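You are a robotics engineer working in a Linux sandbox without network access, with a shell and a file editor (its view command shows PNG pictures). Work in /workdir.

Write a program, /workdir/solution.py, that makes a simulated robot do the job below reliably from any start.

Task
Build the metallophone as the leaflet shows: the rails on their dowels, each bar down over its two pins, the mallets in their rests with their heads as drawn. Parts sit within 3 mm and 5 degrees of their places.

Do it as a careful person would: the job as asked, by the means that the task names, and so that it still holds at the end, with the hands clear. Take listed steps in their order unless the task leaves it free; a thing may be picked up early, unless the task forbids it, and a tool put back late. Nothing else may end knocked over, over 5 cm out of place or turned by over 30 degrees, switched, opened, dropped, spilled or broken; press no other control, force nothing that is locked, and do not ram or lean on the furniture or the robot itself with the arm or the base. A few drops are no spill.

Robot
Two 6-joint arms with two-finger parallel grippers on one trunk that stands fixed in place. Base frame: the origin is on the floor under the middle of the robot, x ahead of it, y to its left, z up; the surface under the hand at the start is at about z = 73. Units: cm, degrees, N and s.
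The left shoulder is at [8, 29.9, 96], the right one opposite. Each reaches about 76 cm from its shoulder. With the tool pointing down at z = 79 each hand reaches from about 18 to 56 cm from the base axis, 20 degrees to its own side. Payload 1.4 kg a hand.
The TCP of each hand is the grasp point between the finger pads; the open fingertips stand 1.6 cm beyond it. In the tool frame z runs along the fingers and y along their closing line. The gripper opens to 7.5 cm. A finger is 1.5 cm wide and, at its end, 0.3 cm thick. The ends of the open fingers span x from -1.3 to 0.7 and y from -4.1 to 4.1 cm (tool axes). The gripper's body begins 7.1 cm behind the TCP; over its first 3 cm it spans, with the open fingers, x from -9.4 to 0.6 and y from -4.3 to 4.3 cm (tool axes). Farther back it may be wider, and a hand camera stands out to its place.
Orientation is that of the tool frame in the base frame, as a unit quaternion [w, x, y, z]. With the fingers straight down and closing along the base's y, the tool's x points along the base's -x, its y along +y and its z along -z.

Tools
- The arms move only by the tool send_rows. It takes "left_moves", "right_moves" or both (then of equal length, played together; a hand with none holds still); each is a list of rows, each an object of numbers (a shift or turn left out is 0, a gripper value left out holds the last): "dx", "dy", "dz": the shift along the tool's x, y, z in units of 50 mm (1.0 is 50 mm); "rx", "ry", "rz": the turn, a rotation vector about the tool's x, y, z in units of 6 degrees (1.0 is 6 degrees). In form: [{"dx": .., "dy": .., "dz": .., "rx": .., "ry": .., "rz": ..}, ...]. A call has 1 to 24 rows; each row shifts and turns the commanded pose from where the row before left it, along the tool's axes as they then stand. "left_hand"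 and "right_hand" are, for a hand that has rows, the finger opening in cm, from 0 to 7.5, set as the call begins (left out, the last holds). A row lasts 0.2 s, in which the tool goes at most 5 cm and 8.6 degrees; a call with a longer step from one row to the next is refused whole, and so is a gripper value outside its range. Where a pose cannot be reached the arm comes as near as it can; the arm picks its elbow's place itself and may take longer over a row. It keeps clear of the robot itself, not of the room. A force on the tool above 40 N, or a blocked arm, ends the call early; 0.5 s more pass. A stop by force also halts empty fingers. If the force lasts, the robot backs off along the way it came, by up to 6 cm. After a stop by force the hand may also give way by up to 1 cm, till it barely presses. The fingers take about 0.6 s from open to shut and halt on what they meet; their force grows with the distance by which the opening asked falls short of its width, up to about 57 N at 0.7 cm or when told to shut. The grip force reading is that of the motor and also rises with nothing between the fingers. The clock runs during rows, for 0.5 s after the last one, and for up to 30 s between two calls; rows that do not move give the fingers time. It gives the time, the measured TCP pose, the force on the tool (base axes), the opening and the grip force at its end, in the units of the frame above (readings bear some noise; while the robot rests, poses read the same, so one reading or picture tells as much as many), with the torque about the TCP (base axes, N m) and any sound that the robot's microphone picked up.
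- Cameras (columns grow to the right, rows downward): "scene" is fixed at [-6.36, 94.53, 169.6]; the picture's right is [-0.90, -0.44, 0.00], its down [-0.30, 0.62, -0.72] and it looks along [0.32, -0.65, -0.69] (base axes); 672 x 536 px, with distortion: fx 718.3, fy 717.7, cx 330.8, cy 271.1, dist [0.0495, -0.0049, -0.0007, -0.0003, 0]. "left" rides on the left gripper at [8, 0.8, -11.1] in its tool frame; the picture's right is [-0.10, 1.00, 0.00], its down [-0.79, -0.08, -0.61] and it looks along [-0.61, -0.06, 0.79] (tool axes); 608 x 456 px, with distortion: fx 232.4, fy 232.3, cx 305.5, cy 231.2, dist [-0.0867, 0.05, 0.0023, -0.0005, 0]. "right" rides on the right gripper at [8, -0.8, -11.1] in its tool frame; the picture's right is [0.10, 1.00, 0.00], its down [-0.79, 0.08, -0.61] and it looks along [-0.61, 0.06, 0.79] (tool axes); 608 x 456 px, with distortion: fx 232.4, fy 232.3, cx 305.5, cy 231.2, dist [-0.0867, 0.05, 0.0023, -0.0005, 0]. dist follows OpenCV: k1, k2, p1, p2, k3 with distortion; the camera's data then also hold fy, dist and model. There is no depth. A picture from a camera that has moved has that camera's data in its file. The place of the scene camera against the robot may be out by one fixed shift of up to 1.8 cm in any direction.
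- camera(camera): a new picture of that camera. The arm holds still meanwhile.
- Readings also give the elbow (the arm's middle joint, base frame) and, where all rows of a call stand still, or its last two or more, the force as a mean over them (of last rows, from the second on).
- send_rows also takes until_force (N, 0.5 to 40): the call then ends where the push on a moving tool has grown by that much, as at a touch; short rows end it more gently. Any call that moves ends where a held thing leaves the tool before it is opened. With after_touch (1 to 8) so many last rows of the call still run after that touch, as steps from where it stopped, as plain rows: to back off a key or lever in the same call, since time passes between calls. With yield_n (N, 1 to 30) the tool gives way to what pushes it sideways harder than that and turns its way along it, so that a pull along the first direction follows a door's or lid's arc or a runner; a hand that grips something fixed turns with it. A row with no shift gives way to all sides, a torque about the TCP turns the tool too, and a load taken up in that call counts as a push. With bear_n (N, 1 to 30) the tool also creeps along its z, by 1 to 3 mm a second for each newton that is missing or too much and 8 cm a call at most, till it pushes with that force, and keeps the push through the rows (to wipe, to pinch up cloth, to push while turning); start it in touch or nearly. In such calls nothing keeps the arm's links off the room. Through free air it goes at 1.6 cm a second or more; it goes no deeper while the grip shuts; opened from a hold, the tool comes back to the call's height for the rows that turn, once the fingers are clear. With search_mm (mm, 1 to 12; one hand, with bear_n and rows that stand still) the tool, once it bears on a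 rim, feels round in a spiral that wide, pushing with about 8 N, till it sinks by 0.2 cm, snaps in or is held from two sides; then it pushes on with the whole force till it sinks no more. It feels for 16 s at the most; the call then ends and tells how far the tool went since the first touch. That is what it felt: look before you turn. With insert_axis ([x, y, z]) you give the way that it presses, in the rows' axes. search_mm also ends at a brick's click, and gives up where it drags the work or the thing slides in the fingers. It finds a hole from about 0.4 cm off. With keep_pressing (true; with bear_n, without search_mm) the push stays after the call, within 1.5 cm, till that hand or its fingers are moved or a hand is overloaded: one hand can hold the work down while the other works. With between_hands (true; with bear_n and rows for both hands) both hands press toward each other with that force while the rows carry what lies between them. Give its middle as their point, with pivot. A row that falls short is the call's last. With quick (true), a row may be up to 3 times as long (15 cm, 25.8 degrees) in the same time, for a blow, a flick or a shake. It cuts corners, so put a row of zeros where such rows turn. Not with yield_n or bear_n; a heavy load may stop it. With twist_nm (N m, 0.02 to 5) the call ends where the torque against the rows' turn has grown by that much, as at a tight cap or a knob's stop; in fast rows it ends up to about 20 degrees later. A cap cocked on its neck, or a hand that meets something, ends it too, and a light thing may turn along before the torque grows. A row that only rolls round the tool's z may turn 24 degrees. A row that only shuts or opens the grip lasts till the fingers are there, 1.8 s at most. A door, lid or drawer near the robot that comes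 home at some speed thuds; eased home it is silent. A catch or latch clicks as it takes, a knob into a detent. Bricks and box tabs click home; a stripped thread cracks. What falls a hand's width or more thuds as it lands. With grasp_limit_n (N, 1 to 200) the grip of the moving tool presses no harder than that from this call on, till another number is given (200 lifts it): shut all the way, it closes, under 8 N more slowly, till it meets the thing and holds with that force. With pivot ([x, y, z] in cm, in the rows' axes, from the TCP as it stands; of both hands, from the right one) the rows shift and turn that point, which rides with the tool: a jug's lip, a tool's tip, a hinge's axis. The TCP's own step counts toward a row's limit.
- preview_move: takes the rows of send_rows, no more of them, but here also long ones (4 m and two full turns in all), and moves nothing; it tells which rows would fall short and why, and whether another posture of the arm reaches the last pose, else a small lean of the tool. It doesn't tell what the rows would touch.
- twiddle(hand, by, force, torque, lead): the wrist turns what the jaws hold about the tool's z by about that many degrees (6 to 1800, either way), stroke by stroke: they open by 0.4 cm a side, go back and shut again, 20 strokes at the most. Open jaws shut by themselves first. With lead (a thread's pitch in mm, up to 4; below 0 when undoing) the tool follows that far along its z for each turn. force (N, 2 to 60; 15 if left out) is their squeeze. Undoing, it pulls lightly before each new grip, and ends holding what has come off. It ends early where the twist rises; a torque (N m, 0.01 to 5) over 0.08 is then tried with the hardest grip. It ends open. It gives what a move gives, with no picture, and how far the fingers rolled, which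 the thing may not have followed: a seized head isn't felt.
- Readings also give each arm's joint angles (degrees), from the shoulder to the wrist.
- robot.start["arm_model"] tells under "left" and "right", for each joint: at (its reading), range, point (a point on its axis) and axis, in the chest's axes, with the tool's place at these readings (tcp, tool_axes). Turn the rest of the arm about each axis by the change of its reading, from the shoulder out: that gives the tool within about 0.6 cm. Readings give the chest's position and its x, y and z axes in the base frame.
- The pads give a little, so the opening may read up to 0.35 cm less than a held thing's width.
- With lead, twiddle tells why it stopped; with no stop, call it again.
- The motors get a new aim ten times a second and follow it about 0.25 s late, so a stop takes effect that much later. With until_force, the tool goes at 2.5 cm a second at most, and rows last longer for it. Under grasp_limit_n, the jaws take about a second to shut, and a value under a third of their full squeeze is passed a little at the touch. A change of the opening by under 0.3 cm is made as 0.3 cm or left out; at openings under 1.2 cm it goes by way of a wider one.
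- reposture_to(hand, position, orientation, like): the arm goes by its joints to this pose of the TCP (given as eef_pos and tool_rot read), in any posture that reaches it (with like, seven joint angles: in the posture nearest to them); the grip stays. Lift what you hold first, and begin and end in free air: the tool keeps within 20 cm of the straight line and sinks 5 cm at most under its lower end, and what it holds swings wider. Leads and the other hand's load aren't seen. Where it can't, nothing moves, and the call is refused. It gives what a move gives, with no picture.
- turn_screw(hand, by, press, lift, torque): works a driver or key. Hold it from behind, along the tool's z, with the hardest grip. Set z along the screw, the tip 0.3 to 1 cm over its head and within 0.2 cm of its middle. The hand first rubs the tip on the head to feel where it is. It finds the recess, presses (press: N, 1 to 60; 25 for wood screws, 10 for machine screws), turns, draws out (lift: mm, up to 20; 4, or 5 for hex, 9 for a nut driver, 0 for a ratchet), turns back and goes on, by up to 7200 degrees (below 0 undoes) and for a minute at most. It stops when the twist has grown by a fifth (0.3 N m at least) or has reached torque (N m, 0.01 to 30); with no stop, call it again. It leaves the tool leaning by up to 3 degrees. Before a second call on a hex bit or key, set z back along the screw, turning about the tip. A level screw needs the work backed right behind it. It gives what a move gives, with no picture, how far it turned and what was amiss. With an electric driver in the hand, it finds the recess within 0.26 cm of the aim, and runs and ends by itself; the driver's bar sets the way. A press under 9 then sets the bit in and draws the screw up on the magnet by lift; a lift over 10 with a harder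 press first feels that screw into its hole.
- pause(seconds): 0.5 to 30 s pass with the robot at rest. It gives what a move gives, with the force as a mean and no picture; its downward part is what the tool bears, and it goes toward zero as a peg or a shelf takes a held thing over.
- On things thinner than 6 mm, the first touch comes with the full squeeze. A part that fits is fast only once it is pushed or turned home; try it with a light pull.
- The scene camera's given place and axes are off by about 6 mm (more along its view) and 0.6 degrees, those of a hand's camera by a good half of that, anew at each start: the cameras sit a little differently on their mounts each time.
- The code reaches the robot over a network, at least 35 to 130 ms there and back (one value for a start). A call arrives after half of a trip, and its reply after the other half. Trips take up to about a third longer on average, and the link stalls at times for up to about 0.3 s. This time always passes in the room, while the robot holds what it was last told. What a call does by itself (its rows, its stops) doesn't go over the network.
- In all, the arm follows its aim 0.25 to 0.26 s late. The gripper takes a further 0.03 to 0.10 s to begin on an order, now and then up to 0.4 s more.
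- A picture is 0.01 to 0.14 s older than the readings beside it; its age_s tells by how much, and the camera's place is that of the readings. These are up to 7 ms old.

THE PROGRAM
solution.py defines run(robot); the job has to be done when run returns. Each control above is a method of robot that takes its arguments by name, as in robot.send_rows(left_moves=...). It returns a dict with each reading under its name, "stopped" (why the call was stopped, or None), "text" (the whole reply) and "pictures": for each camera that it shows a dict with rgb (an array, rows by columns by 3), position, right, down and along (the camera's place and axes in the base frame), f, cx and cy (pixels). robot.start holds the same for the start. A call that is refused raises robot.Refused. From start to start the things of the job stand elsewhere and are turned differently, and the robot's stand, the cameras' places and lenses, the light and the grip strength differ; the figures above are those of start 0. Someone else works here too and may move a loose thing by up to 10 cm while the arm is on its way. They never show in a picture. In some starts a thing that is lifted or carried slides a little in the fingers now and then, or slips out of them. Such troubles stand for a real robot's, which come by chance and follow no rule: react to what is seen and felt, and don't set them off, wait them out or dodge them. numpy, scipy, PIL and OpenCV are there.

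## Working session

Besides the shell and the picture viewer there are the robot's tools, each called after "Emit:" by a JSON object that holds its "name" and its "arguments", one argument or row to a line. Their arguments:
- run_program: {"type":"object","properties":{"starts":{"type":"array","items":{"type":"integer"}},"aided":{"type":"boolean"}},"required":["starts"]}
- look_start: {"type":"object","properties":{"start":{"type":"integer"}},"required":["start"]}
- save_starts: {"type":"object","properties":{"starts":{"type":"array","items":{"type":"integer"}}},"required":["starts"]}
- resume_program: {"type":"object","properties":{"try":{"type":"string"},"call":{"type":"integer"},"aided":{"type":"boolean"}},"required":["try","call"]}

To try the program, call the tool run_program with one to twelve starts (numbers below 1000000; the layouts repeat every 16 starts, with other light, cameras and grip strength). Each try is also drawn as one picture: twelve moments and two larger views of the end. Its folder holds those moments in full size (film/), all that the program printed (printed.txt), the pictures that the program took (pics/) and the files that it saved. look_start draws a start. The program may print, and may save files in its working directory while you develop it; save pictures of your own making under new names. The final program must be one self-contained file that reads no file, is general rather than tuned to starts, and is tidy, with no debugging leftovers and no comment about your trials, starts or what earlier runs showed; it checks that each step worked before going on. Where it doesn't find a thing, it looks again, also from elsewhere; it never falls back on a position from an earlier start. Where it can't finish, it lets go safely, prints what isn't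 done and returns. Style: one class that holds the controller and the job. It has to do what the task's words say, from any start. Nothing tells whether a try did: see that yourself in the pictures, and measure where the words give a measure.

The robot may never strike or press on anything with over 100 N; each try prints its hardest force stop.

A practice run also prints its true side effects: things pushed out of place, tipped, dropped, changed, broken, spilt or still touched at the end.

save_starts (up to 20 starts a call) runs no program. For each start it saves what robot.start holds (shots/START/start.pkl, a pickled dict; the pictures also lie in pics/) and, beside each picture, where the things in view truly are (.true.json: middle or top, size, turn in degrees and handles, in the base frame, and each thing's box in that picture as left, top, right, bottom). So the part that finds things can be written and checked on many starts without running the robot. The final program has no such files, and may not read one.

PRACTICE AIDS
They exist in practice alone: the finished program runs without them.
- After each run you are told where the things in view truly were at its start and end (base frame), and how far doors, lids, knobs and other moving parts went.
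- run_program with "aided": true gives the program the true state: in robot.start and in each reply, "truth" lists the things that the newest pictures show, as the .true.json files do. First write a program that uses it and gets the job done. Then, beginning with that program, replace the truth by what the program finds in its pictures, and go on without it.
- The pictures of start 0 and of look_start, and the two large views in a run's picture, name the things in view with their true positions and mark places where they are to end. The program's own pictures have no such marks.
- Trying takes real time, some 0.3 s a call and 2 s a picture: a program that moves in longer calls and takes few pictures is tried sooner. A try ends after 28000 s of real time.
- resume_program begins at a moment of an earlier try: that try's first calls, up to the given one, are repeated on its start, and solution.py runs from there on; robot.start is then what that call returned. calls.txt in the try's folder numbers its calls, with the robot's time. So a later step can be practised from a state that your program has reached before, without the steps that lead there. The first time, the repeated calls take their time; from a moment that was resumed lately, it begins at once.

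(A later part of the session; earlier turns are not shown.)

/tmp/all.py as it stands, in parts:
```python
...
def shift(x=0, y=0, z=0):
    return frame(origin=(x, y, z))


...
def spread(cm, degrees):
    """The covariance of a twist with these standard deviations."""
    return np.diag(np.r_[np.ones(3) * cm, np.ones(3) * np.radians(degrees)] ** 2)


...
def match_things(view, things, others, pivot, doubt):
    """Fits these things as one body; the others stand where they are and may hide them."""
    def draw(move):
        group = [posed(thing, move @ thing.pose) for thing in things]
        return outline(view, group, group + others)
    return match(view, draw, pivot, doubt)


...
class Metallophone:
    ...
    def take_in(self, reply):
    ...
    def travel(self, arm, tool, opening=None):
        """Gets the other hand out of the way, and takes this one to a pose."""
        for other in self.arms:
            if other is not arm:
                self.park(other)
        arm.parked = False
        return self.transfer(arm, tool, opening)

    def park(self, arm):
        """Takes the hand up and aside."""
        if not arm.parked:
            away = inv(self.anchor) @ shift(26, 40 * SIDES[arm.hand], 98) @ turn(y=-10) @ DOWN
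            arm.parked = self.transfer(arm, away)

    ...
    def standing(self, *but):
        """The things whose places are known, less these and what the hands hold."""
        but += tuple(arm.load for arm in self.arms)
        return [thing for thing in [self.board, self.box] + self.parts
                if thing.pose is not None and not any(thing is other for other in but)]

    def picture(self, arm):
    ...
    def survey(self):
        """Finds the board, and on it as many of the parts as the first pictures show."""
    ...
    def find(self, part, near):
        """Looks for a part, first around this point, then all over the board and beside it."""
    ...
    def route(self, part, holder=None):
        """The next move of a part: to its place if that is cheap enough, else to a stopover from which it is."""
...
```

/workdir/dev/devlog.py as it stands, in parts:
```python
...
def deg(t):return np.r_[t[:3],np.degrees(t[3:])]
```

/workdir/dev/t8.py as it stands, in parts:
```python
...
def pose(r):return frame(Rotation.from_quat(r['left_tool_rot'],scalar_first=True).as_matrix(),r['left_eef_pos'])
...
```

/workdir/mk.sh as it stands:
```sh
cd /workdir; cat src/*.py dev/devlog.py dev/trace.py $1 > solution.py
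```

```bash
cd /workdir && cat src/f_job.py
```

```text
    # ---- planning

    def places(self, part):
        """The free places of a part in the finished instrument: poses, each with a cost."""
        if part.kind == 'bar':
            pins = [max(apply(rail.pose, [(side * part.station, 0, FELT_TOP) for side in (1, -1)]),
                        key=lambda pin: pin[1] * part.station) for rail in self.rails]
            pose = spanning(*sorted(pins, key=lambda pin: pin[0]))
            return [(pose, 0), (pose @ turn(z=180), 40)]
        if part.kind == 'rail':
            found = [(self.box.pose @ spanning(*np.c_[ends, [RAIL_SEAT] * 2]) @ turn(z=flip), 5 * near)
                     for near, ends in enumerate(DOWELS) for flip in (0, 180)]
        else:
            found = [(self.box.pose @ level(*rest) @ turn(x=roll), 0) for rest in RESTS for roll in range(-50, 51, 10)]
        taken = [other.pose for other in self.parts if other.seated and other is not part and other.kind == part.kind]
        return [(pose, cost) for pose, cost in found if all(norm(pose[:2, 3] - t[:2, 3]) > 1.5 for t in taken)]

    def stopovers(self, part):
        """Poses on the bare board, clear of everything else, in which a part can be put down."""
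        rest, things, poses = lying(part, 0, 0, 0, [posed(self.board, shift(10))]), self.standing(part), []
        for x, y, yaw in grid(np.arange(-14, -5, 2), np.arange(-16, 17, 4), range(0, 360, 30)):
            points = apply(level(x, y, 0.9, yaw), grid(np.linspace(-part.half, part.half, 25), (-1, 1), [0]))
            if points[:, 0].min() > -17 and room(np.c_[points, np.full(50, 0.8)], things) > 0:
                poses.append(level(x, y, 0, yaw) @ rest)
        return poses

    def strain(self, arm, tools):
        """Roughly what it costs the arm to hold these poses and to rise from them; inf beyond reach."""
        usual = np.mean([moment.joints for moment in arm.moments] or [arm.joints], axis=0)
        tools = tools @ inv(self.reading_error(arm, usual)[0])
        gap = np.minimum(*(leeway(joints_at(arm.hand, self.anchor @ shift(z=rise) @ tools)) for rise in (0, 4)))
        return np.where(gap > 0, 0.04 * np.maximum(0, 12 - gap) ** 2 + 3 * np.abs(tools[..., 2, 1]), np.inf)

    def hindrance(self, arm, part, pose, tool, opening, loosely=False):
        """What it costs to bring the hand down to a part at this pose; inf if it can't be done.
        Loosely, the hand may stay as much higher as its fingertips need to keep off the board."""
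        key = (arm.hand, opening, tool.tobytes())
        if key not in self.hindrances:
            things, hand = self.standing(part) + [posed(part, pose)], placed(tool, hand_points(opening))
            lift = max(0, -hand[:, 2].min()) * loosely
            gap = min(self.off_platform(shift(z=rise), hand) for rise in (0, 4))
            self.hindrances[key] = np.inf
            if (gap > -0.3 and all(room(hand + (0, 0, lift + rise, 0), things) > -0.05 for rise in (0, 1, 2.5))
                    and room(placed(shift(z=lift) @ tool, hand_points(part.width)), things[:-1]) > -0.05
                    and all(leeway(self.aim(arm, shift(z=rise) @ tool)) > 1.5 for rise in (0, 3.5))):
                hidden = not self.in_view(arm, tool, bearings(part, pose) - (0.7, 0, 0))
                self.hindrances[key] = 3 * beyond_board(hand) + 3 * lift + 5 * max(0, 1 - gap) + 30 * hidden
        return self.hindrances[key]

    def plan(self, part, start, ends, arms, ways, final=True):
        """The cheapest move of a part from start to one of the ends (pose, cost); None if there is none."""
        poses, tools = np.array([pose for pose, _ in ends]), np.array([way.tool for way in ways])
        held = arms[0].load is part and len(ways) == 1
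        costs = np.full((len(arms), len(ways), len(ends)), np.inf)
        for a, arm in enumerate(arms):
            first = np.array([way.cost for way in ways]) + (0 if held else self.strain(arm, start @ tools))
            able = np.isfinite(first)
            costs[a, able] = (first[able, None] + [cost for _, cost in ends]
                              + self.strain(arm, poses @ tools[able, None]))
        checked = set()
        while np.isfinite(costs.min()):
            a, w = np.unravel_index(costs.min(2).argmin(), costs.shape[:2])
            arm, way, e = arms[a], ways[w], costs[a, w].argmin()
            if not held and (a, w) not in checked:
                checked.add((a, w))
                costs[a, w] += self.hindrance(arm, part, start, start @ way.tool, part.width + 1.4)
            elif (a, w, e) not in checked:
                checked.add((a, w, e))
                costs[a, w, e] += self.hindrance(arm, part, poses[e], poses[e] @ way.tool, part.width + 0.9, not final)
            else:
                return SimpleNamespace(arm=arm, way=way, end=poses[e], number=e, cost=costs[a, w, e], final=final)

    def route(self, part, holder=None):
        """The next move of a part: to its place if that is cheap enough, else to a stopover from which it is."""
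        self.hindrances = {}
        ways, places = ways_to_grasp(part), self.places(part)
        for way, missed in itertools.product(ways, part.missed):
            way.cost += 8 * np.exp(-norm(twist(inv(missed) @ way.tool) * (1, 1, 1, 4, 4, 4)) ** 2 / 2)
        means = ([holder], [SimpleNamespace(tool=inv(holder.grip), cost=0)]) if holder else (self.arms, ways)
        direct = self.plan(part, part.pose, places, *means)
        if direct and direct.cost < STOPOVER_COST + 2:
            return direct
        ways = [way for way in ways if way.flush or part.kind != 'bar']
        poses, tools = np.array(self.stopovers(part)), np.array([way.tool for way in ways])
        onward = np.full(len(poses), np.inf)
        for arm in self.arms if len(poses) else ():
            last = (self.strain(arm, np.array([pose for pose, _ in places]) @ tools[:, None])
                    + [cost for _, cost in places]).min(1) + [way.cost for way in ways]
            onward = np.minimum(onward, (self.strain(arm, poses[:, None] @ tools) + last).min(1))
        checked = set()
        while np.isfinite(onward).any():
            usable = np.flatnonzero(onward < onward.min() + 15)
            move = self.plan(part, part.pose, list(zip(poses[usable], onward[usable] + STOPOVER_COST)), *means, False)
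            if not move:
                onward[usable] = np.inf
            elif direct and direct.cost <= move.cost:
                break
            elif usable[move.number] in checked:
                return move
            else:
                checked.add(usable[move.number])
                then = self.plan(part, move.end, places, self.arms, ways)
                onward[usable[move.number]] = then.cost if then else np.inf
        return direct

    # ---- handling

    def recheck(self, arm, part):
        """Looks whether a part lies where it was, or else in view, and notes its pose."""
        view = self.look(arm, part)
        if not view:
            return False
        fit = self.inspect(view, part, part.pose, spread(np.array([0.4, 0.3, 0.2]), np.array([3, 2, 2])))
        if fit and fit.score > 0.68:
            part.pose = self.settled(view, part, fit)
            return True
        return self.spot(view, part)

    def holding(self, arm):
        return arm.opening > max(arm.load.width - 0.6, 0.12)

    def watch(self, arm):
        """Looks at the part in the hand, and notes how it sits there. Tells whether that is seen."""
        part = arm.load
        if not self.holding(arm):
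            return False
        view = self.picture(arm)
        oriented = self.orient(arm, view)
        tool, best = view.pose @ inv(arm.mount), None
        for cm, degrees, enough in ((0.15, 1, 0.72), (0.6, 5, 0.6), (1.5, 18, 0)):
            doubt = spread(np.array([cm, 0.1, cm]), np.array([1 + degrees / 6, degrees, 1 + degrees / 12]))
            fit = self.inspect(view, part, tool @ arm.grip, doubt, tool @ shift(z=1))
            if fit and (not best or fit.score > best.score + 0.08 and fit.met.sum() > best.met.sum()):
                best = fit
            if best and best.score > enough:
                break
        if best and best.score > 0.45:
            arm.grip = inv(tool) @ best.pose
        part.pose = tool @ arm.grip
        return oriented and bool(best) and best.score > 0.45

    def pick(self, arm, part, way):
        """Takes hold of a part and lifts it. Tells whether it is in the hand."""
        planned = part.pose
        if not self.travel(arm, shift(z=4) @ planned @ way.tool, part.width + 1.4):
            return False
        for gap in (2, 1.4):
            if not self.recheck(arm, part):
                self.find(part, planned[:3, 3])
                return False
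            if norm(bearings(part, part.pose) - bearings(part, planned), axis=1).max() > 0.6:
                return False
            if not self.come_down(arm, shift(z=gap) @ part.pose @ way.tool):
                return False
        grasp = shift(z=-0.3 * way.flush) @ part.pose @ way.tool
        self.sink(arm, self.tool(arm)[2, 3] - grasp[2, 3])
        self.play(arm, [], opening=0, rest=4)
        if not -0.45 < arm.opening - part.width < 0.25:
            self.let_go(arm, part.width + 1.4)
            part.missed.append(way.tool)
            return False
        arm.load, arm.grip, part.seated = part, inv(way.tool), False
        part.moves += 1
        self.sink(arm, -3, pace=0.5)
        self.watch(arm)
        return self.holding(arm)

    def let_go(self, arm, opening):
        """Opens the fingers this far and draws them up."""
        self.play(arm, [], opening=opening, rest=3)
        arm.load = None
        self.sink(arm, -3.5, pace=0.6)

    def offsets(self, part, goal):
        """How far to the side of its goal a part's worse end is, and how high its two ends are over it."""
        off = bearings(part, part.pose) - bearings(part, goal)
        return norm(off[:, :2], axis=1).max(), off[:, 2]

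    def line_up(self, arm, place):
        """Brings the part in the hand just over this place on the box. Tells whether it is there."""
        part = arm.load
        for tries, gap in enumerate((0.9, 0.35, 0.35, 0.35, 0.35)):
            goal = shift(z=part.travel + gap) @ self.box.pose @ place
            if not (self.come_down(arm, goal @ inv(arm.grip)) and self.watch(arm)):
                return False
            if tries and self.offsets(part, self.box.pose @ place)[0] < part.play + 0.02 * tries:
                break
        return True

    def lower(self, arm, place):
        """Lowers the part in the hand into its place and centres it there, step by step under the camera.
        Tells whether it got there."""
        part, overtravel, circled = arm.load, 0, False
        for step in range(9):
            goal = self.box.pose @ place
            aside, heights = self.offsets(part, goal)
            if heights.max() < 0.25 + 0.012 * step and aside < 0.08 + 0.012 * step:
                return True
            if step and heights.max() > 1.05:       # an end rides on its pin or dowel
                if circled or aside > 0.45:
                    return False
                circled = self.sink(arm, 0.1, circling=0.4)
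            elif overtravel > 1.8 or step and aside > 0.45:
                return False
            else:
                height = max(0.1, heights.mean() - 1.1)
                self.nudge(arm, level(*goal[:3, 3] + (0, 0, height), heading(goal))
                           @ inv(level(*part.pose[:3, 3], heading(part.pose))))
                overtravel += heights.mean() - height
            if not self.watch(arm):
                return False
            overtravel -= heights.mean() - self.offsets(part, goal)[1].mean()
        return self.in_place(part)

    def seat(self, arm, place):
        """Takes the part in the hand into this place on the box. Tells whether it sits there."""
        part = arm.load
        if not self.travel(arm, shift(z=part.travel + 2) @ self.box.pose @ place @ inv(arm.grip)):
            return False
        for _ in range(4):
            if not (self.watch(arm) and self.line_up(arm, place)):
                return False
            if self.lower(arm, place):
                return True
            self.sink(arm, self.offsets(part, self.box.pose @ place)[1].min() - part.travel - 2, pace=0.4)
        return False

    def lay_down(self, arm, pose):
        """Sets the part in the hand down on the board. Tells whether it lies there."""
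        if not self.travel(arm, shift(z=3.5) @ pose @ inv(arm.grip)):
            return False
        self.watch(arm)
        return (self.holding(arm) and self.come_down(arm, shift(z=1.6) @ pose @ inv(arm.grip))
                and self.sink(arm, placed(self.tool(arm), self.bulk(arm))[:, 2].min() + 0.1))

    def in_place(self, part):
        """Whether a part, as last seen, sits in one of its places."""
        return any(aside < min(0.19 + 0.02 * part.moves, 0.27) and np.abs(heights).max() < 0.3
                   for aside, heights in (self.offsets(part, goal) for goal, _ in self.places(part)))

    def examine(self, view, part, goal):
        """The fit of a part near its place, lying flat unless the picture speaks against that; or None."""
        free = self.inspect(view, part, goal, spread(np.array([0.3, 0.2, 0.3]), 2))
        if not free or free.score < 0.55:
            return None
        flat = self.inspect(view, part, goal, spread(np.array([0.15, 0.1, 0.01]), np.array([0.05, 0.05, 0.7])))
        return flat if flat and flat.score > free.score - 0.04 else free

    def confirm(self, view, part, place):
        """Looks for a part at this place on the box, and notes whether it sits there. Tells if it is seen."""
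        fit = view and self.examine(view, part, self.box.pose @ place)
        if fit:
            part.pose = fit.pose
            part.seated = self.in_place(part)
        return bool(fit)

    def deliver(self, arm):
        """Takes the part in the hand to its place, or to a stopover, and lets go of it there."""
        part = arm.load
        for _ in range(3):
            move = self.holding(arm) and self.route(part, arm)
            if not move:
                break
            place = inv(self.box.pose) @ move.end
            if self.seat(arm, place) if move.final else self.lay_down(arm, move.end):
                self.let_go(arm, part.width + 0.9)
                part.pose = move.end
                if not (move.final and self.confirm(self.look(arm, part), part, place) or self.recheck(arm, part)):
                    self.find(part, move.end[:3, 3])
                return
        self.abandon(arm)

    def abandon(self, arm):
        """Frees the hand, and finds the part again. If it is still held, it is set down on the board first."""
        part = arm.load
        if self.holding(arm):
            ends = [(pose, 0.1 * norm(pose[:3, 3] - part.pose[:3, 3])) for pose in self.stopovers(part)]
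            ways = [SimpleNamespace(tool=inv(arm.grip), cost=0)]
            move = ends and self.plan(part, part.pose, ends, [arm], ways, final=False)
            if not (move and self.lay_down(arm, move.end)) and self.holding(arm):
                self.sink(arm, placed(self.tool(arm), self.bulk(arm))[:, 2].min(), until_force=6)
        near = (self.tool(arm) @ arm.grip)[:3, 3]
        self.let_go(arm, part.width + 1.4)
        self.find(part, near)

    # ---- the job

    def install(self, part):
        """Keeps at one part till it sits in its place. Tells whether it does."""
        for _ in range(10):
            if part.pose is None and not self.find(part, np.zeros(3)):
                return False
            part.seated = part.seated or self.in_place(part)
            if part.seated:
                return True
            move = self.route(part)
            if not move:
                self.find(part, part.pose[:3, 3])
            elif self.pick(move.arm, part, move.way):
                self.deliver(move.arm)
            elif move.arm.load:
                self.abandon(move.arm)
        return part.seated

    def review(self):
        """Looks the instrument over from several sides, and notes which parts don't sit in their places."""
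        views = [self.look_at(apply(self.box.pose, (x, y, 3)), pitch=pitch)
                 for x, y, pitch in ((2, 8, 0), (-5, 0, -20), (-5, 0, 20), (2, -8, 0))]
        for part in self.parts[2:]:
            if part.seated:
                goal = min((goal for goal, _ in self.places(part)), key=lambda goal: norm(goal - part.pose))
                fits = [fit for fit in (self.examine(view, part, goal) for view in views if view) if fit]
                fits.sort(key=lambda fit: fit.score * fit.met.sum() ** 0.3, reverse=True)
                if not fits:
                    self.find(part, goal[:3, 3])
                    part.seated = part.pose is not None and self.in_place(part)
                for fit in fits[:2 if part.kind == 'mallet' else 1]:
                    if part.seated:
                        part.pose = fit.pose
                        part.seated = self.in_place(part)

    def build(self):
        if not self.survey():
            print('Not done: the work board was not found.')
            return
        self.parts[:2] = sorted(self.rails, key=lambda rail: 99 if rail.pose is None else -rail.pose[0, 3])
        for _ in range(3):
            finished = all(self.install(part) for part in self.parts)
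            if finished:
                self.review()
            if not finished or all(part.seated for part in self.parts):
                break
        for arm in self.arms:
            self.park(arm)
        missing = [part.name for part in self.parts if not part.seated]
        print('Not done: ' + ', '.join(missing) + '.' if missing else 'The metallophone is built.')


def run(robot):
    Metallophone(robot).build()
```

```bash
cd /workdir && cat dev/trace.py dev/devlog.py dev/ed.py dev/m.py dev/t16.py dev/t17.py; ls runs; ls runs/017*; nproc
```

```text
# ======== development only
import pickle,time,traceback
LINES=[]
class Dev(Metallophone):
    def brief(s):
        import collections
        return dict(collections.Counter(w for l in LINES for w in('CIRCLE','LOWER FAILED','SEAT FAILED','PICK FAILED','TRAVEL FAILED','ABANDON','FIND','BOX MOVED','locate failed','NONE','STOP','ROUTE') if w in l))
    def say(s,*a):LINES.append(' '.join(map(str,a)));print('%3d %4.0f'%(len(s.robot.log),s.robot.last['clock']),*a)
    def picture(s,arm):
        v=super().picture(arm);v.n=len(s.robot.log);v.checks=[];s.view=v;return v
    def locate(s,arm,view,things,slack=0.):
        before=view.pose;ok=super().locate(arm,view,things,slack);f=view.fit
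        d=deg(twist(inv(before@inv(arm.mount))@view.pose@inv(arm.mount)))
        view.note='cam %.2f/%d d%.2f/%.1f'%(f.score,f.met.sum(),norm(d[:3]),norm(d[3:])) if f else 'cam none'
        if not ok:s.say('   locate failed',arm.hand,view.note)
        view.things=things
        return ok
    def follow_box(s,view,things):
        b=s.box.pose;f=super().follow_box(view,things)
        view.note=getattr(view,'note','')+(' box %.2f %s'%(f.score,'%.1f,%.1f,%.1f'%(10*s.box.pose[0,3]-58,10*s.box.pose[1,3],heading(s.box.pose))) if f else '')
        if norm(b-s.box.pose)>.1:s.say('   BOX MOVED',view.note)
        return f
    def install(s,part):
        if not part.seated:s.dump()
        return super().install(part)
    def dump(s):
        pickle.dump({k:v for k,v in vars(s).items() if k not in('robot','view','hindrances')},open('state%03d.pkl'%len(s.robot.log),'wb'))
    def examine(s,view,part,goal):
        f=super().examine(view,part,goal)
        if s.reviewing and f:s.notes.setdefault(id(part),[]).append('%.2f/%d %s'%(f.score,f.met.sum(),((bearings(part,f.pose)-bearings(part,goal))*10).ravel().round(1)[[0,1,3,4,2,5] if part.kind=='mallet' else [0,1,2]]))
        return f
    reviewing=False
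    def review(s):
        s.dump();s.reviewing=True;s.notes={};super().review();s.reviewing=False
        for p in s.parts[2:]:s.say('review',p.name,p.seated,' | '.join(s.notes.get(id(p),[])))
    def look_at(s,*a,**k):
        v=super().look_at(*a,**k)
        if v and s.reviewing:s.say(' view',v.note);s.snap()
        return v
    def snap(s):
        v=s.view
        if v.pose is None:return
        e=outline(v,getattr(v,'things',[s.board]),s.standing()+[a.load for a in s.arms if a.load])
        show(v,[(e.points,np.ones(9999))]+[(f.edges.points*0+apply(np.eye(4),f.edges.points),f.met*.0+(f.met>.5)) for p,f in v.checks[-1:]],'o%03d.jpg'%v.n)
    def chk(s):
        return ' '.join('%.2f'%f.score+('/%.2f'%f.colour if hasattr(f,'colour') else '') for p,f in s.view.checks[-3:])
    def watch(s,arm):
        g=arm.grip;ok=super().watch(arm);d=deg(twist(arm.grip@inv(g)));p=arm.load
        m=''
        if getattr(s,'goal',None) is not None:m='off '+str(((bearings(p,p.pose)-bearings(p,s.box.pose@s.goal))*10).ravel().round(1))
        s.say('  watch',ok,'w%.2f'%arm.opening,getattr(s.view,'note',''),s.chk(),'slip %.2f/%.1f'%(norm(arm.grip[:3,3]-g[:3,3]),norm(d[3:])),m,'F%.0f'%norm(s.robot.last[arm.hand+'_ft_force']));s.snap();return ok
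    def recheck(s,arm,part):
        b=part.pose;ok=super().recheck(arm,part)
        s.say('  recheck',ok,getattr(s.view,'note',''),s.chk(),deg(twist(inv(b)@part.pose)));s.snap();return ok
    def confirm(s,view,part,goal):
        ok=super().confirm(view,part,goal);s.say('  confirm',part.name,ok,part.seated,getattr(s.view,'note',''),s.chk(),((bearings(part,part.pose)-bearings(part,s.box.pose@goal))*10).ravel().round(1));s.snap();return ok
    def spot(s,view,part,*a):
        n=len(view.checks);ok=super().spot(view,part,*a)
        if ok:s.say('  spot',part.name,part.pose[:3,3],'%.0f'%heading(part.pose),'tilt %.0f'%np.degrees(np.arccos(min(1,part.pose[2,2]))),s.chk(),view.note,'up %.2f'%uprightness(view,part,part.pose) if part.kind=='bar' else '')
        return ok
    def find(s,part,near):
        s.say('FIND',part.name,near);ok=super().find(part,near);s.say(' found',ok);return ok
    def abandon(s,arm):
        s.say('ABANDON',arm.opening);return super().abandon(arm)
    def route(s,part,holder=None):
        t=time.process_time();m=super().route(part,holder)
        if m:
            T=part.pose@m.way.tool;E=m.end@m.way.tool;tilt=lambda T:np.degrees(np.arccos(-T[2,2]))
            s.say('ROUTE' if not holder else ' route',part.name,m.arm.hand,'final' if m.final else 'STOP %s %.0f'%(m.end[:3,3],heading(m.end)),'c%.0f t%.0f/%.0f l%.0f/%.0f'%(m.cost,tilt(T),tilt(E),leeway(s.aim(m.arm,T)),leeway(s.aim(m.arm,E))),'flush'*getattr(m.way,'flush',0),'%.0fs'%(time.process_time()-t))
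        else:s.say('ROUTE',part.name,'NONE','%.0fs'%(time.process_time()-t))
        return m
    def seat(s,arm,goal):
        s.goal=goal;ok=super().seat(arm,goal);s.goal=None
        if not ok:s.say(' SEAT FAILED')
        return ok
    def pick(s,arm,part,way):
        ok=super().pick(arm,part,way)
        if not ok:s.say(' PICK FAILED',arm.opening)
        return ok
    def sink(s,arm,depth,**o):
        if o.get('circling'):s.say('  CIRCLE')
        return super().sink(arm,depth,**o)
    def lower(s,arm,place):
        s.say('  lower');ok=super().lower(arm,place)
        if not ok:s.say('  LOWER FAILED')
        return ok
    def travel(s,arm,tool,opening=None):
        ok=super().travel(arm,tool,opening)
        if not ok:s.say('  TRAVEL FAILED',tool[:3,3])
        return ok
def run(robot):
    robot=Spy(robot);s=Dev(robot)
    try:main(s)
    except Exception:traceback.print_exc();print(traceback.format_exc())
    finally:
        pickle.dump((robot.start,robot.log),open('log.pkl','wb'))
        print('BRIEF',s.brief());print('calls',len(robot.log),'pictures',sum(k=='camera' for k,_,_ in robot.log),'clock',robot.last['clock'])
def main(s):s.build()
def restore(s,path):
    vars(s).update(pickle.load(open(path,'rb')));s.survey=lambda:True
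class Spy:
    """dev only: records calls"""
    def __init__(s,robot):s.r=robot;s.start=robot.start;s.Refused=robot.Refused;s.log=[];s.last=robot.start
    def __getattr__(s,k):
        f=getattr(s.r,k)
        def call(**a):
            rep=f(**a);s.log.append((k,a,rep))
            if k!='camera':s.last=rep
            if rep.get('stopped') or 'out of reach' in rep['text']:print('   !!',len(s.log),rep.get('stopped'),rep['text'][:200].replace('\n',' '))
            return rep
        return call
def show(view,fits,name,z=2):
    im=cv2.resize(view.rgb.astype(np.uint8),None,fx=z,fy=z,interpolation=cv2.INTER_CUBIC)
    for f in fits:
        if f is None:continue
        for u,m in zip(project(view,f[0]),f[1]):
            cv2.circle(im,tuple(np.round((u+.5)*z-.5).astype(int)),1,(0,0,255) if m>.5 else (255,0,255),-1)
    cv2.imwrite(name,im[:,:,::-1])
np.set_printoptions(suppress=True,linewidth=200,precision=2)
def deg(t):return np.r_[t[:3],np.degrees(t[3:])]
def sub(p,*pairs):
    p='/workdir/'+p;s=open(p).read()
    for a,b in zip(pairs[::2],pairs[1::2]):
        assert s.count(a)==1,(s.count(a),a)
        s=s.replace(a,b)
    open(p,'w').write(s)
def fn(p,name,new):
    """replace the function or method called name"""
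    import re
    p='/workdir/'+p;L=open(p).read().split('\n')
    i=[k for k,l in enumerate(L) if re.match(r'\s*def %s\('%name,l)];assert len(i)==1,(name,i);i=i[0]
    ind=len(L[i])-len(L[i].lstrip());j=i+1
    while j<len(L) and (not L[j].strip() or len(L[j])-len(L[j].lstrip())>ind):j+=1
    while not L[j-1].strip():j-=1
    if not new.strip():
        while j<len(L) and not L[j].strip():j+=1
    L[i:j]=new.strip('\n').split('\n') if new.strip() else []
    open(p,'w').write('\n'.join(L))
import sys,cv2,numpy as np,glob
run=glob.glob('/workdir/runs/%s*'%sys.argv[1])[0];ims=[]
for n in sys.argv[2:]:
    im=cv2.imread('%s/o%03d.jpg'%(run,int(n)));im=cv2.resize(im[60:760,150:1066],None,fx=.66,fy=.66,interpolation=cv2.INTER_AREA)
    im=(255*(im/255.)**.75).astype(np.uint8);cv2.putText(im,n,(5,25),0,.8,(0,255,255),2);ims.append(im)
c=min(3,len(ims)) if len(ims)!=4 else 2
while len(ims)%c:ims.append(ims[0]*0)
cv2.imwrite('/workdir/v/a.png',np.vstack([np.hstack(ims[i:i+c]) for i in range(0,len(ims),c)]))
from lib import *
g=load();globals().update(g)
def cmds(run):
    st,log=pickle.load(open(glob.glob(f'/workdir/runs/{run}/log.pkl')[0],'rb'))
    def rd(rep,h):
        w,*xyz=rep[h+'_tool_rot'];return frame(Rotation.from_quat([*xyz,w]).as_matrix(),rep[h+'_eef_pos'])
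    c={h:rd(st,h) for h in SIDES};out={}
    for n,(k,a,rep) in enumerate(log,1):
        if k!='send_rows':continue
        for h in SIDES:
            for r in a.get(h+'_moves',[]):
                c[h]=c[h]@motion(np.array([r.get(q,0) for q in('dx','dy','dz','rx','ry','rz')])*np.repeat([5,np.radians(6)],3))
            if h+'_moves' in a:out[n]=(h,c[h].copy(),rd(rep,h),rep[h+'_ft_force'],rep[h+'_wrist_torque'],len(a[h+'_moves']))
    return out
if __name__=='__main__':
  o=cmds(sys.argv[1]);pj=None
  for n in range(int(sys.argv[2]),int(sys.argv[3])):
    if n in o:
        h,c,r,F,T,k=o[n];jc,jr=joints_at(h,c),joints_at(h,r)
        print(n,k,'lag',jc-jr,'dcmd',jc-pj if pj is not None else '','dz %.2f'%(c[2,3]-r[2,3]),F,T);pj=jc
from lib import *
g=load();globals().update(g)
st=pickle.load(open(glob.glob('/workdir/runs/%s/state%03d.pkl'%(sys.argv[1],int(sys.argv[2])))[0],'rb'))
arm=st['arms'][int(sys.argv[3])]
for m in arm.moments[-int(sys.argv[4]):]:
    e=twist(inv(m.read)@st['anchor']@m.tool)
    j=joints_at(arm.hand,st['anchor']@m.tool)-m.joints
    print('%5.0f'%m.way,m.joints.round(0),'err',np.r_[e[:3],np.degrees(e[3:])],'sd %.2f/%.2f'%(np.sqrt(np.trace(m.noise[:3,:3])),np.degrees(np.sqrt(np.trace(m.noise[3:,3:])))))
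002_start8
003_start7
004_start7
005_start7
006_start0
007_start0
008_start0
009_start1
010_start0
011_start0
012_start15
013_start15
014_start0
015_start0
015_start15
016_start0
017_start18
017_start21
017_start23
runs/017_start18:
calls.txt
film
film.png
log.pkl
o016.jpg
o018.jpg
o023.jpg
o025.jpg
o027.jpg
o029.jpg
o031.jpg
o033.jpg
o035.jpg
o037.jpg
o039.jpg
o041.jpg
o043.jpg
o046.jpg
o048.jpg
o050.jpg
o055.jpg
o057.jpg
o059.jpg
o061.jpg
o063.jpg
o065.jpg
o067.jpg
o069.jpg
o071.jpg
o073.jpg
o075.jpg
o077.jpg
o079.jpg
o081.jpg
o084.jpg
o087.jpg
o089.jpg
o094.jpg
o097.jpg
o102.jpg
o106.jpg
o108.jpg
o113.jpg
o116.jpg
o118.jpg
o120.jpg
o122.jpg
o124.jpg
o127.jpg
o130.jpg
o132.jpg
o137.jpg
o139.jpg
o141.jpg
o143.jpg
o145.jpg
o147.jpg
o149.jpg
o151.jpg
o153.jpg
o156.jpg
o160.jpg
o162.jpg
o167.jpg
o174.jpg
o176.jpg
o181.jpg
o188.jpg
o190.jpg
o195.jpg
o197.jpg
o202.jpg
o206.jpg
o208.jpg
o213.jpg
o215.jpg
o217.jpg
o219.jpg
o221.jpg
o223.jpg
o226.jpg
o229.jpg
o231.jpg
o236.jpg
o238.jpg
o240.jpg
o242.jpg
o244.jpg
o246.jpg
o248.jpg
o250.jpg
o252.jpg
o254.jpg
o256.jpg
o258.jpg
o260.jpg
o262.jpg
o264.jpg
o266.jpg
o268.jpg
o270.jpg
o272.jpg
o274.jpg
o276.jpg
o278.jpg
o280.jpg
o282.jpg
o284.jpg
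o286.jpg
o288.jpg
o291.jpg
o294.jpg
o296.jpg
o301.jpg
o304.jpg
o306.jpg
o308.jpg
o310.jpg
o312.jpg
o314.jpg
o316.jpg
o319.jpg
o323.jpg
o328.jpg
o330.jpg
o333.jpg
o335.jpg
o340.jpg
o343.jpg
o348.jpg
o352.jpg
o354.jpg
o359.jpg
o362.jpg
o364.jpg
o366.jpg
o368.jpg
o370.jpg
o372.jpg
o374.jpg
o376.jpg
o378.jpg
o380.jpg
o383.jpg
o386.jpg
o388.jpg
o393.jpg
o396.jpg
o398.jpg
o400.jpg
o402.jpg
o404.jpg
o406.jpg
o408.jpg
o410.jpg
o412.jpg
o414.jpg
o416.jpg
o419.jpg
o422.jpg
o424.jpg
o429.jpg
o432.jpg
o437.jpg
o442.jpg
o444.jpg
o449.jpg
o452.jpg
o454.jpg
o456.jpg
o458.jpg
o460.jpg
o462.jpg
o464.jpg
o466.jpg
o468.jpg
o470.jpg
o472.jpg
o475.jpg
o478.jpg
o480.jpg
o485.jpg
o487.jpg
o489.jpg
o491.jpg
o493.jpg
o495.jpg
o497.jpg
o499.jpg
o502.jpg
o505.jpg
o507.jpg
o512.jpg
o514.jpg
o516.jpg
o518.jpg
o520.jpg
o522.jpg
o524.jpg
o526.jpg
o528.jpg
o530.jpg
o532.jpg
o535.jpg
o538.jpg
o540.jpg
o545.jpg
o547.jpg
o549.jpg
o551.jpg
o553.jpg
o555.jpg
o557.jpg
o559.jpg
o561.jpg
o563.jpg
o566.jpg
o569.jpg
o571.jpg
o573.jpg
o576.jpg
pics
printed.txt
solution.py
state013.pkl
state046.pkl
state084.pkl
state127.pkl
state156.pkl
state226.pkl
state291.pkl
state319.pkl
state383.pkl
state419.pkl
state475.pkl
state502.pkl
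state566.pkl

runs/017_start21:
calls.txt
film
film.png
log.pkl
o015.jpg
o017.jpg
o022.jpg
o024.jpg
o026.jpg
o028.jpg
o030.jpg
o032.jpg
o034.jpg
o036.jpg
o039.jpg
o042.jpg
o045.jpg
o048.jpg
o050.jpg
o055.jpg
o057.jpg
o059.jpg
o061.jpg
o063.jpg
o065.jpg
o067.jpg
o069.jpg
o071.jpg
o073.jpg
o075.jpg
o077.jpg
o079.jpg
o081.jpg
o083.jpg
o086.jpg
o089.jpg
o091.jpg
o096.jpg
o099.jpg
o101.jpg
o103.jpg
o105.jpg
o107.jpg
o109.jpg
o111.jpg
o114.jpg
o118.jpg
o120.jpg
o125.jpg
o127.jpg
o129.jpg
o131.jpg
o133.jpg
o135.jpg
o137.jpg
o139.jpg
o141.jpg
o144.jpg
o148.jpg
o150.jpg
o155.jpg
o158.jpg
o160.jpg
o162.jpg
o164.jpg
o166.jpg
o168.jpg
o170.jpg
o173.jpg
o176.jpg
o178.jpg
o183.jpg
o185.jpg
o187.jpg
o189.jpg
o191.jpg
o193.jpg
o196.jpg
o200.jpg
o202.jpg
o207.jpg
o210.jpg
o212.jpg
o214.jpg
o216.jpg
o218.jpg
o220.jpg
o222.jpg
o224.jpg
o226.jpg
o229.jpg
o232.jpg
o234.jpg
o239.jpg
o242.jpg
o247.jpg
o251.jpg
o253.jpg
o258.jpg
o261.jpg
o263.jpg
o265.jpg
o267.jpg
o269.jpg
o271.jpg
o273.jpg
o275.jpg
o277.jpg
o280.jpg
o284.jpg
o286.jpg
o291.jpg
o294.jpg
o296.jpg
o298.jpg
o300.jpg
o302.jpg
o304.jpg
o306.jpg
o308.jpg
o310.jpg
o313.jpg
o316.jpg
o318.jpg
o323.jpg
o325.jpg
o330.jpg
o334.jpg
o336.jpg
o341.jpg
o343.jpg
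o345.jpg
o347.jpg
o349.jpg
o351.jpg
o353.jpg
o355.jpg
o358.jpg
o361.jpg
o363.jpg
o368.jpg
o370.jpg
o372.jpg
o374.jpg
o376.jpg
o378.jpg
o380.jpg
o383.jpg
o387.jpg
o389.jpg
o394.jpg
o396.jpg
o398.jpg
o400.jpg
o402.jpg
o404.jpg
o407.jpg
o410.jpg
o412.jpg
o414.jpg
o416.jpg
pics
printed.txt
solution.py
state013.pkl
state039.pkl
state086.pkl
state114.pkl
state144.pkl
state173.pkl
state196.pkl
state229.pkl
state280.pkl
state313.pkl
state358.pkl
state383.pkl
state407.pkl

runs/017_start23:
calls.txt
film
film.png
log.pkl
o015.jpg
o017.jpg
o022.jpg
o024.jpg
o026.jpg
o028.jpg
o030.jpg
o032.jpg
o034.jpg
o036.jpg
o039.jpg
o041.jpg
o044.jpg
o047.jpg
o049.jpg
o054.jpg
o056.jpg
o058.jpg
o060.jpg
o062.jpg
o064.jpg
o066.jpg
o069.jpg
o073.jpg
o075.jpg
o080.jpg
o083.jpg
o085.jpg
o087.jpg
o089.jpg
o091.jpg
o093.jpg
o095.jpg
o097.jpg
o100.jpg
o104.jpg
o106.jpg
o111.jpg
o113.jpg
o115.jpg
o117.jpg
o119.jpg
o121.jpg
o124.jpg
o127.jpg
o129.jpg
o134.jpg
o137.jpg
o139.jpg
o141.jpg
o143.jpg
o145.jpg
o147.jpg
o149.jpg
o152.jpg
o156.jpg
o158.jpg
o163.jpg
o165.jpg
o167.jpg
o169.jpg
o171.jpg
o173.jpg
o175.jpg
o178.jpg
o181.jpg
o183.jpg
o188.jpg
o191.jpg
o193.jpg
o195.jpg
o197.jpg
o199.jpg
o201.jpg
o204.jpg
o208.jpg
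o210.jpg
o215.jpg
o218.jpg
o220.jpg
o222.jpg
o224.jpg
o226.jpg
o228.jpg
o230.jpg
o232.jpg
o234.jpg
o236.jpg
o238.jpg
o241.jpg
o245.jpg
o247.jpg
o252.jpg
o255.jpg
o257.jpg
o259.jpg
o261.jpg
o263.jpg
o266.jpg
o269.jpg
o271.jpg
o276.jpg
o279.jpg
o281.jpg
o283.jpg
o285.jpg
o287.jpg
o290.jpg
o293.jpg
o295.jpg
o300.jpg
o302.jpg
o304.jpg
o306.jpg
o308.jpg
o310.jpg
o312.jpg
o314.jpg
o316.jpg
o319.jpg
o323.jpg
o325.jpg
o330.jpg
o332.jpg
o334.jpg
o336.jpg
o338.jpg
o340.jpg
o343.jpg
o346.jpg
o349.jpg
o351.jpg
o353.jpg
pics
printed.txt
solution.py
state013.pkl
state039.pkl
state069.pkl
state100.pkl
state124.pkl
state152.pkl
state178.pkl
state204.pkl
state241.pkl
state266.pkl
state290.pkl
state319.pkl
state343.pkl
2
```

View /workdir/start0/pics/000_scene.png

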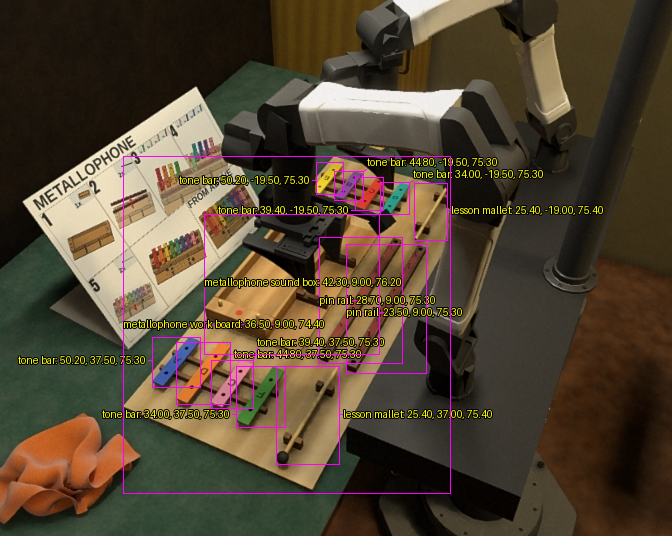

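```bash
cd /workdir/dev && python t16.py 017_start18 317 336; sed -n 1,400p ../runs/017_start18/printed.txt | awk '$1>=315 && $1<=360' | cut -c1-190
```

```text
317 3 lag [-11.67 -64.74 102.99 -13.02  28.81 -83.85] dcmd  dz -0.55 [0.6, 0.5, 0.7] [0.01, 0.04, -0.01]
318 7 lag [ -9.45 -70.62 106.34 -11.26  28.42 -81.52] dcmd [ 2.24 -6.27 -3.41  8.82 -0.46  2.33] dz -0.48 [-1.2, -1.5, 0.3] [0.01, -0.02, 0.02]
320 24 lag [  2.49    nan    nan    nan  -3.53 -74.03] dcmd [-44.64    nan    nan    nan -20.16 -51.23] dz 13.76 [0.3, -0.1, 0.3] [-0.02, 0.01, 0.0]
321 1 lag [  2.49    nan    nan    nan  -3.53 -74.03] dcmd [ 0. nan nan nan  0.  0.] dz 13.76 [0.0, 0.0, -0.8] [-0.02, 0.0, -0.04]
322 24 lag [ 0.24 -1.3   2.62 -2.8  -0.37  0.67] dcmd [ 24.18    nan    nan    nan -11.86 196.74] dz 0.17 [2.1, -0.2, 0.6] [0.0, 0.05, -0.01]
324 3 lag [ 0.23  0.51 -0.81  0.65 -0.35  0.53] dcmd [-0.04 -5.11 -0.22  4.24 -0.07 -0.35] dz -0.12 [-5.2, 0.2, -0.1] [0.02, 0.0, 0.05]
325 20 lag [ 0.43 -0.45  0.3  -0.58  0.03 -0.01] dcmd [  0.91 -27.05  43.06 -26.81  10.45 -89.7 ] dz 0.30 [1.6, -0.1, 0.5] [-0.03, 0.0, -0.06]
327 21 lag [ 0.38 -1.93  4.66 -2.78 -0.6   0.51] dcmd [ -0.73  32.03 -42.65  22.38  -9.97  89.27] dz -0.34 [2.9, 0.0, 0.9] [0.03, 0.08, 0.04]
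329 7 lag [ 0.46  0.03  0.39  0.21 -0.08  0.4 ] dcmd [ 0.44  3.16  0.02 -0.98 -0.29  0.78] dz -0.26 [5.1, -0.5, -1.3] [-0.05, -0.03, -0.05]
331 3 lag [ 0.29  0.86 -1.96  1.13 -0.07  0.45] dcmd [ -0.16 -12.06   9.31  -1.23  -0.13  -0.19] dz 0.13 [-4.9, -0.2, -1.2] [-0.02, -0.06, -0.01]
332 4 lag [ 0.18  1.35 -1.89  0.67 -0.2   0.26] dcmd [-0.18  5.84 -0.88 -4.64  0.01 -0.31] dz -0.36 [-2.3, 1.0, -0.2] [0.0, 0.02, 0.01]
334 7 lag [ 0.26  0.57 -0.6   0.24  0.09  0.39] dcmd [ 0.15  1.43  2.94 -3.11  0.16  0.38] dz -0.25 [-1.3, -0.4, -0.3] [-0.01, 0.04, 0.02]
316  578   watch True w2.10 cam 0.71/776 d0.02/0.1 box 0.71 -1.0,0.7,0.1 0.72 slip 0.05/0.2 off [-0.4  0.5  0.1 -0.4  0.9 -0.2] F1
319  583   confirm teal bar True True cam 0.72/865 d0.04/0.2 box 0.71 -1.0,0.7,0.1 0.66 0.65 [-1.3  0.8  0.  -1.3  0.6  0. ]
319  583 ROUTE blue bar left STOP [-14. -16.   0.] 90 c25 t21/21 l6/17  4s
323  600    locate failed left cam 0.25/112 d0.00/0.0
323  600    locate failed left cam 0.22/96 d0.00/0.0
323  600    locate failed left cam 0.45/109 d0.00/0.0
323  600   recheck False cam 0.45/109 d0.00/0.0  [ 0.  0.  0.  0.  0. -0.]
323  600 FIND blue bar [13.55 28.4   1.2 ]
326  607   spot blue bar [13.55 28.56  1.2 ] 90 tilt 0 0.47/0.63 0.45/0.43 0.84 cam 0.74/797 d0.16/0.3 box 0.74 -1.0,0.6,0.1 up 0.54
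326  607  found True
326  607  PICK FAILED 7.48
326  607 ROUTE blue bar left STOP [-14. -16.   0.] 90 c25 t21/21 l6/17  4s
328  617   recheck True cam 0.71/323 d1.65/2.8 0.86 0.86 [-0.07 -0.13  0.    0.   -0.   -0.62]
330  620    locate failed left cam 0.45/203 d0.00/0.0
330  620   recheck True cam 0.65/302 d2.18/2.0 0.82 0.66 [ 0.18 -0.17  0.31 -0.76 -0.15  0.38]
330  620  PICK FAILED 3.58
330  620 ROUTE blue bar left STOP [-14. -16.   0.] 90 c31 t24/23 l8/18  11s
333  634   recheck True cam 0.73/388 d0.32/0.1 0.83 0.82 [-0.2   0.18 -0.3   0.76  0.15 -0.15]
335  637   recheck True cam 0.70/306 d0.32/0.4 0.83 0.82 [ 0.01 -0.02  0.    0.    0.    0.15]
340  645   watch True w2.10 cam 0.79/299 d0.22/0.5 0.80 slip 0.15/0.3  F2
340  645  route blue bar left STOP [-14. -16.   0.] 90 c18 t22/23 l7/18  1s
343  656   watch True w2.07 cam 0.77/490 d0.32/0.3 box 0.64 -0.9,0.4,0.1 0.75 slip 0.02/0.7  F0
348  663   recheck True cam 0.77/497 d0.07/0.2 box 0.63 -0.8,0.3,0.1 0.84 0.84 [ 0.15 -0.17 -0.    0.   -0.01 -0.63]
348  663 ROUTE blue bar right final c5 t30/30 l19/12 flush 0s
352  676   recheck True cam 0.73/618 d0.23/0.2 box 0.71 -0.9,0.4,0.1 0.86 0.86 [ 0.03 -0.08  0.   -0.    0.01 -0.03]
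354  679   recheck True cam 0.67/317 d0.06/0.1 box 0.64 -0.8,0.4,0.1 0.86 0.86 [ 0.02  0.   -0.   -0.    0.   -0.04]
359  688   watch True w2.07 cam 0.66/295 d0.04/0.1 box 0.64 -0.8,0.4,0.2 0.81 slip 0.05/0.4  F2
359  688  route blue bar right final c0 t30/30 l19/12  0s
```

```bash
cd /workdir/dev && cat lib.py t11.py t15.py t18.py
```

```text
import glob,pickle,json,sys,time
def load(*names):
    g={}
    src=''.join(open(n).read() for n in sorted(glob.glob('/workdir/src/*.py')));open('/tmp/all.py','w').write(src)
    exec(compile(src,'/tmp/all.py','exec'),g)
    return g
import numpy as np, cv2
np.set_printoptions(suppress=True,linewidth=200,precision=2)
def campose(p):
    from scipy.spatial.transform import Rotation
    M=np.eye(4);M[:3,:3]=Rotation.from_matrix(np.array([p['right'],p['down'],p['along']]).T).as_matrix();M[:3,3]=p['position'];return M
def draw(g,view,fits,z=2,crop=None):
    im=cv2.resize(view.rgb.astype(np.uint8),None,fx=z,fy=z,interpolation=cv2.INTER_CUBIC)
    hm=cv2.resize(view.hidden.astype(np.uint8),None,fx=z,fy=z,interpolation=cv2.INTER_NEAREST)
    cv2.drawContours(im,cv2.findContours(hm,cv2.RETR_LIST,cv2.CHAIN_APPROX_NONE)[0],-1,(120,120,255),1)
    for P,met in fits:
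        for u,m in zip(g['project'](view,P),met):
            cv2.circle(im,tuple(np.round((u+.5)*z-.5).astype(int)),1,(0,0,255) if m>.5 else (255,0,255),-1)
    if crop: im=im[crop[2]*z:crop[3]*z,crop[0]*z:crop[1]*z]
    return im
class Replay:
    class Refused(Exception):pass
    def __init__(s,run):
        s.start,s.rec=pickle.load(open(glob.glob(f'/workdir/runs/{run}*/log.pkl')[0],'rb'));s.i=0
    def nxt(s,k):
        kk,a,r=s.rec[s.i];s.i+=1;assert kk==k,(s.i,kk,k);return r
    def camera(s,**a):return s.nxt('camera')
    def send_rows(s,**a):return s.nxt('send_rows')
def dev(g):
    for n in('devlog','trace'):exec(open(f'/workdir/dev/{n}.py').read(),g)
from lib import *
g=load();globals().update(g)
import vis0
class R:
    def __init__(s,st):s.start=st
BC={0:(36.5,9),1:(41.5,4),2:(51.5,4),3:(46.5,9),4:(46.5,4),5:(46.5,-11),6:(46.5,-1),7:(36.5,-6),8:(46.5,-11),9:(41.5,-6),10:(36.5,4),13:(41.5,9),15:(31.5,-1)}
st=pickle.load(open(f'/workdir/shots/0/start.pkl','rb'))
def desc(s,m,p):
    T=p.pose@m.way.tool;E=m.end@m.way.tool
    tilt=lambda T:np.degrees(np.arccos(-T[2,2]))
    return '%s%s c%.0f t%.0f/%.0f l%.0f/%.0f%s'%(m.arm.hand[0],'' if m.final else '~',m.cost,tilt(T),tilt(E),leeway(s.aim(m.arm,T)),leeway(s.aim(m.arm,E)),'F' if m.way.flush else '')
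for n in map(int,sys.argv[1:]):
    s=Metallophone(R(st));s.box.pose=shift(5.8);s.anchor=shift(*BC[n],73.9);t=time.time()
    for r,x in zip(s.rails,(-7.8,-13)):r.pose=level(x,0,0,90)
    for i,b in enumerate(s.bars):b.pose=level(*vis0.SLOT[i],1.2,90)
    for m,sd in zip(s.mallets,(1,-1)):m.pose=level(-11.1,28*sd,1.42,90*sd)
    out=[]
    for p in s.parts:
        o=p.name[:3]+':'
        for k in range(3):
            m=s.route(p)
            if not m:o+=' NONE';p.pose=s.places(p)[0][0];p.seated=True;break
            o+=' '+desc(s,m,p);p.pose=m.end
            if m.final:p.seated=True;break
        out.append(o)
    print(n,BC[n],'%.0fs'%(time.time()-t),' | '.join(out),flush=True)
# replays the pictures of a run through the current vision code, with the logged poses of the old run unknown: survey only
from lib import *
g=load();dev(g);globals().update(g)
import os;os.chdir('/tmp')
s=Dev(Spy(Replay(sys.argv[1])));t=time.time()
try:s.build()
except Exception as e:print(repr(e))
print(time.time()-t)
from lib import *
from t16 import cmds
g=load();globals().update(g)
run=sys.argv[1]
st,log=pickle.load(open(f'/workdir/runs/{run}/log.pkl','rb'))
def rd(rep,h):
    w,*xyz=rep[h+'_tool_rot'];return frame(Rotation.from_quat([*xyz,w]).as_matrix(),rep[h+'_eef_pos'])
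M={h:inv(rd(st,h))@campose(st['pictures'][h]) for h in SIDES}
o=cmds(run);last=st
for n,(k,a,rep) in enumerate(log,1):
    if k=='camera':
        h=a['camera'];p=rep['pictures'][h];T=campose(p)@inv(M[h]);d=twist(inv(rd(last,h))@T)
        if norm(d[:3])>float(sys.argv[2]):
            print(n,h,'moved %.2f cm %.2f deg'%(norm(d[:3]),np.degrees(norm(d[3:]))),joints_at(h,rd(last,h)).round(0),joints_at(h,T)-joints_at(h,rd(last,h)),'rows',o[n-1][5] if n-1 in o else '',p.get('age_s'))
    else:last=rep
print(log[0][2].keys(),p.keys())
```

```bash
cd /workdir/dev && ls; cat > e20.py <<'EOF'

def main(s):
    s.survey()
    part=s.bars[5];arm=s.arms[0]
    for rep in range(3):
        m=s.route(part)
        for a in s.arms:s.park(a)
        s.travel(m.arm,shift(z=4)@part.pose@m.way.tool,3.6)
        print(m.arm.joints)
        views=[]
        for k in range(3):
            v=s.picture(m.arm);p=s.robot.log[-1][2]['pictures'][m.arm.hand]
            tool=v.pose@inv(m.arm.mount)
            f=match_things(v,s.standing(),[],tool,spread(1.5,2))
            print(k,'age',p.get('age_s'),np.array(p['position']),'%.2f'%f.score,deg(f.twist))
        r=s.robot.pause(seconds=1);s.take_in(r);print(m.arm.joints)
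        v=s.picture(m.arm);tool=v.pose@inv(m.arm.mount);f=match_things(v,s.standing(),[],tool,spread(1.5,2));print('after pause','%.2f'%f.score,deg(f.twist))
        s.find(part,part.pose[:3,3])
EOF
cd .. && ./mk.sh dev/e20.py
```

```text
ba.pkl
ba.py
base.py
devlog.py
e1.py
e2.py
e3.py
e4.py
e5.py
e6.py
e7.py
e8.py
e9.py
ed.py
kin.py
lib.py
m.py
p1.py
p2.py
t1.py
t10.py
t11.py
t12.py
t13.py
t14.py
t15.py
t16.py
t17.py
t18.py
t2.py
t3.py
t4.py
t5.py
t6.py
t7.py
t8.py
t9.py
trace.py
vis0.py
x.py
```

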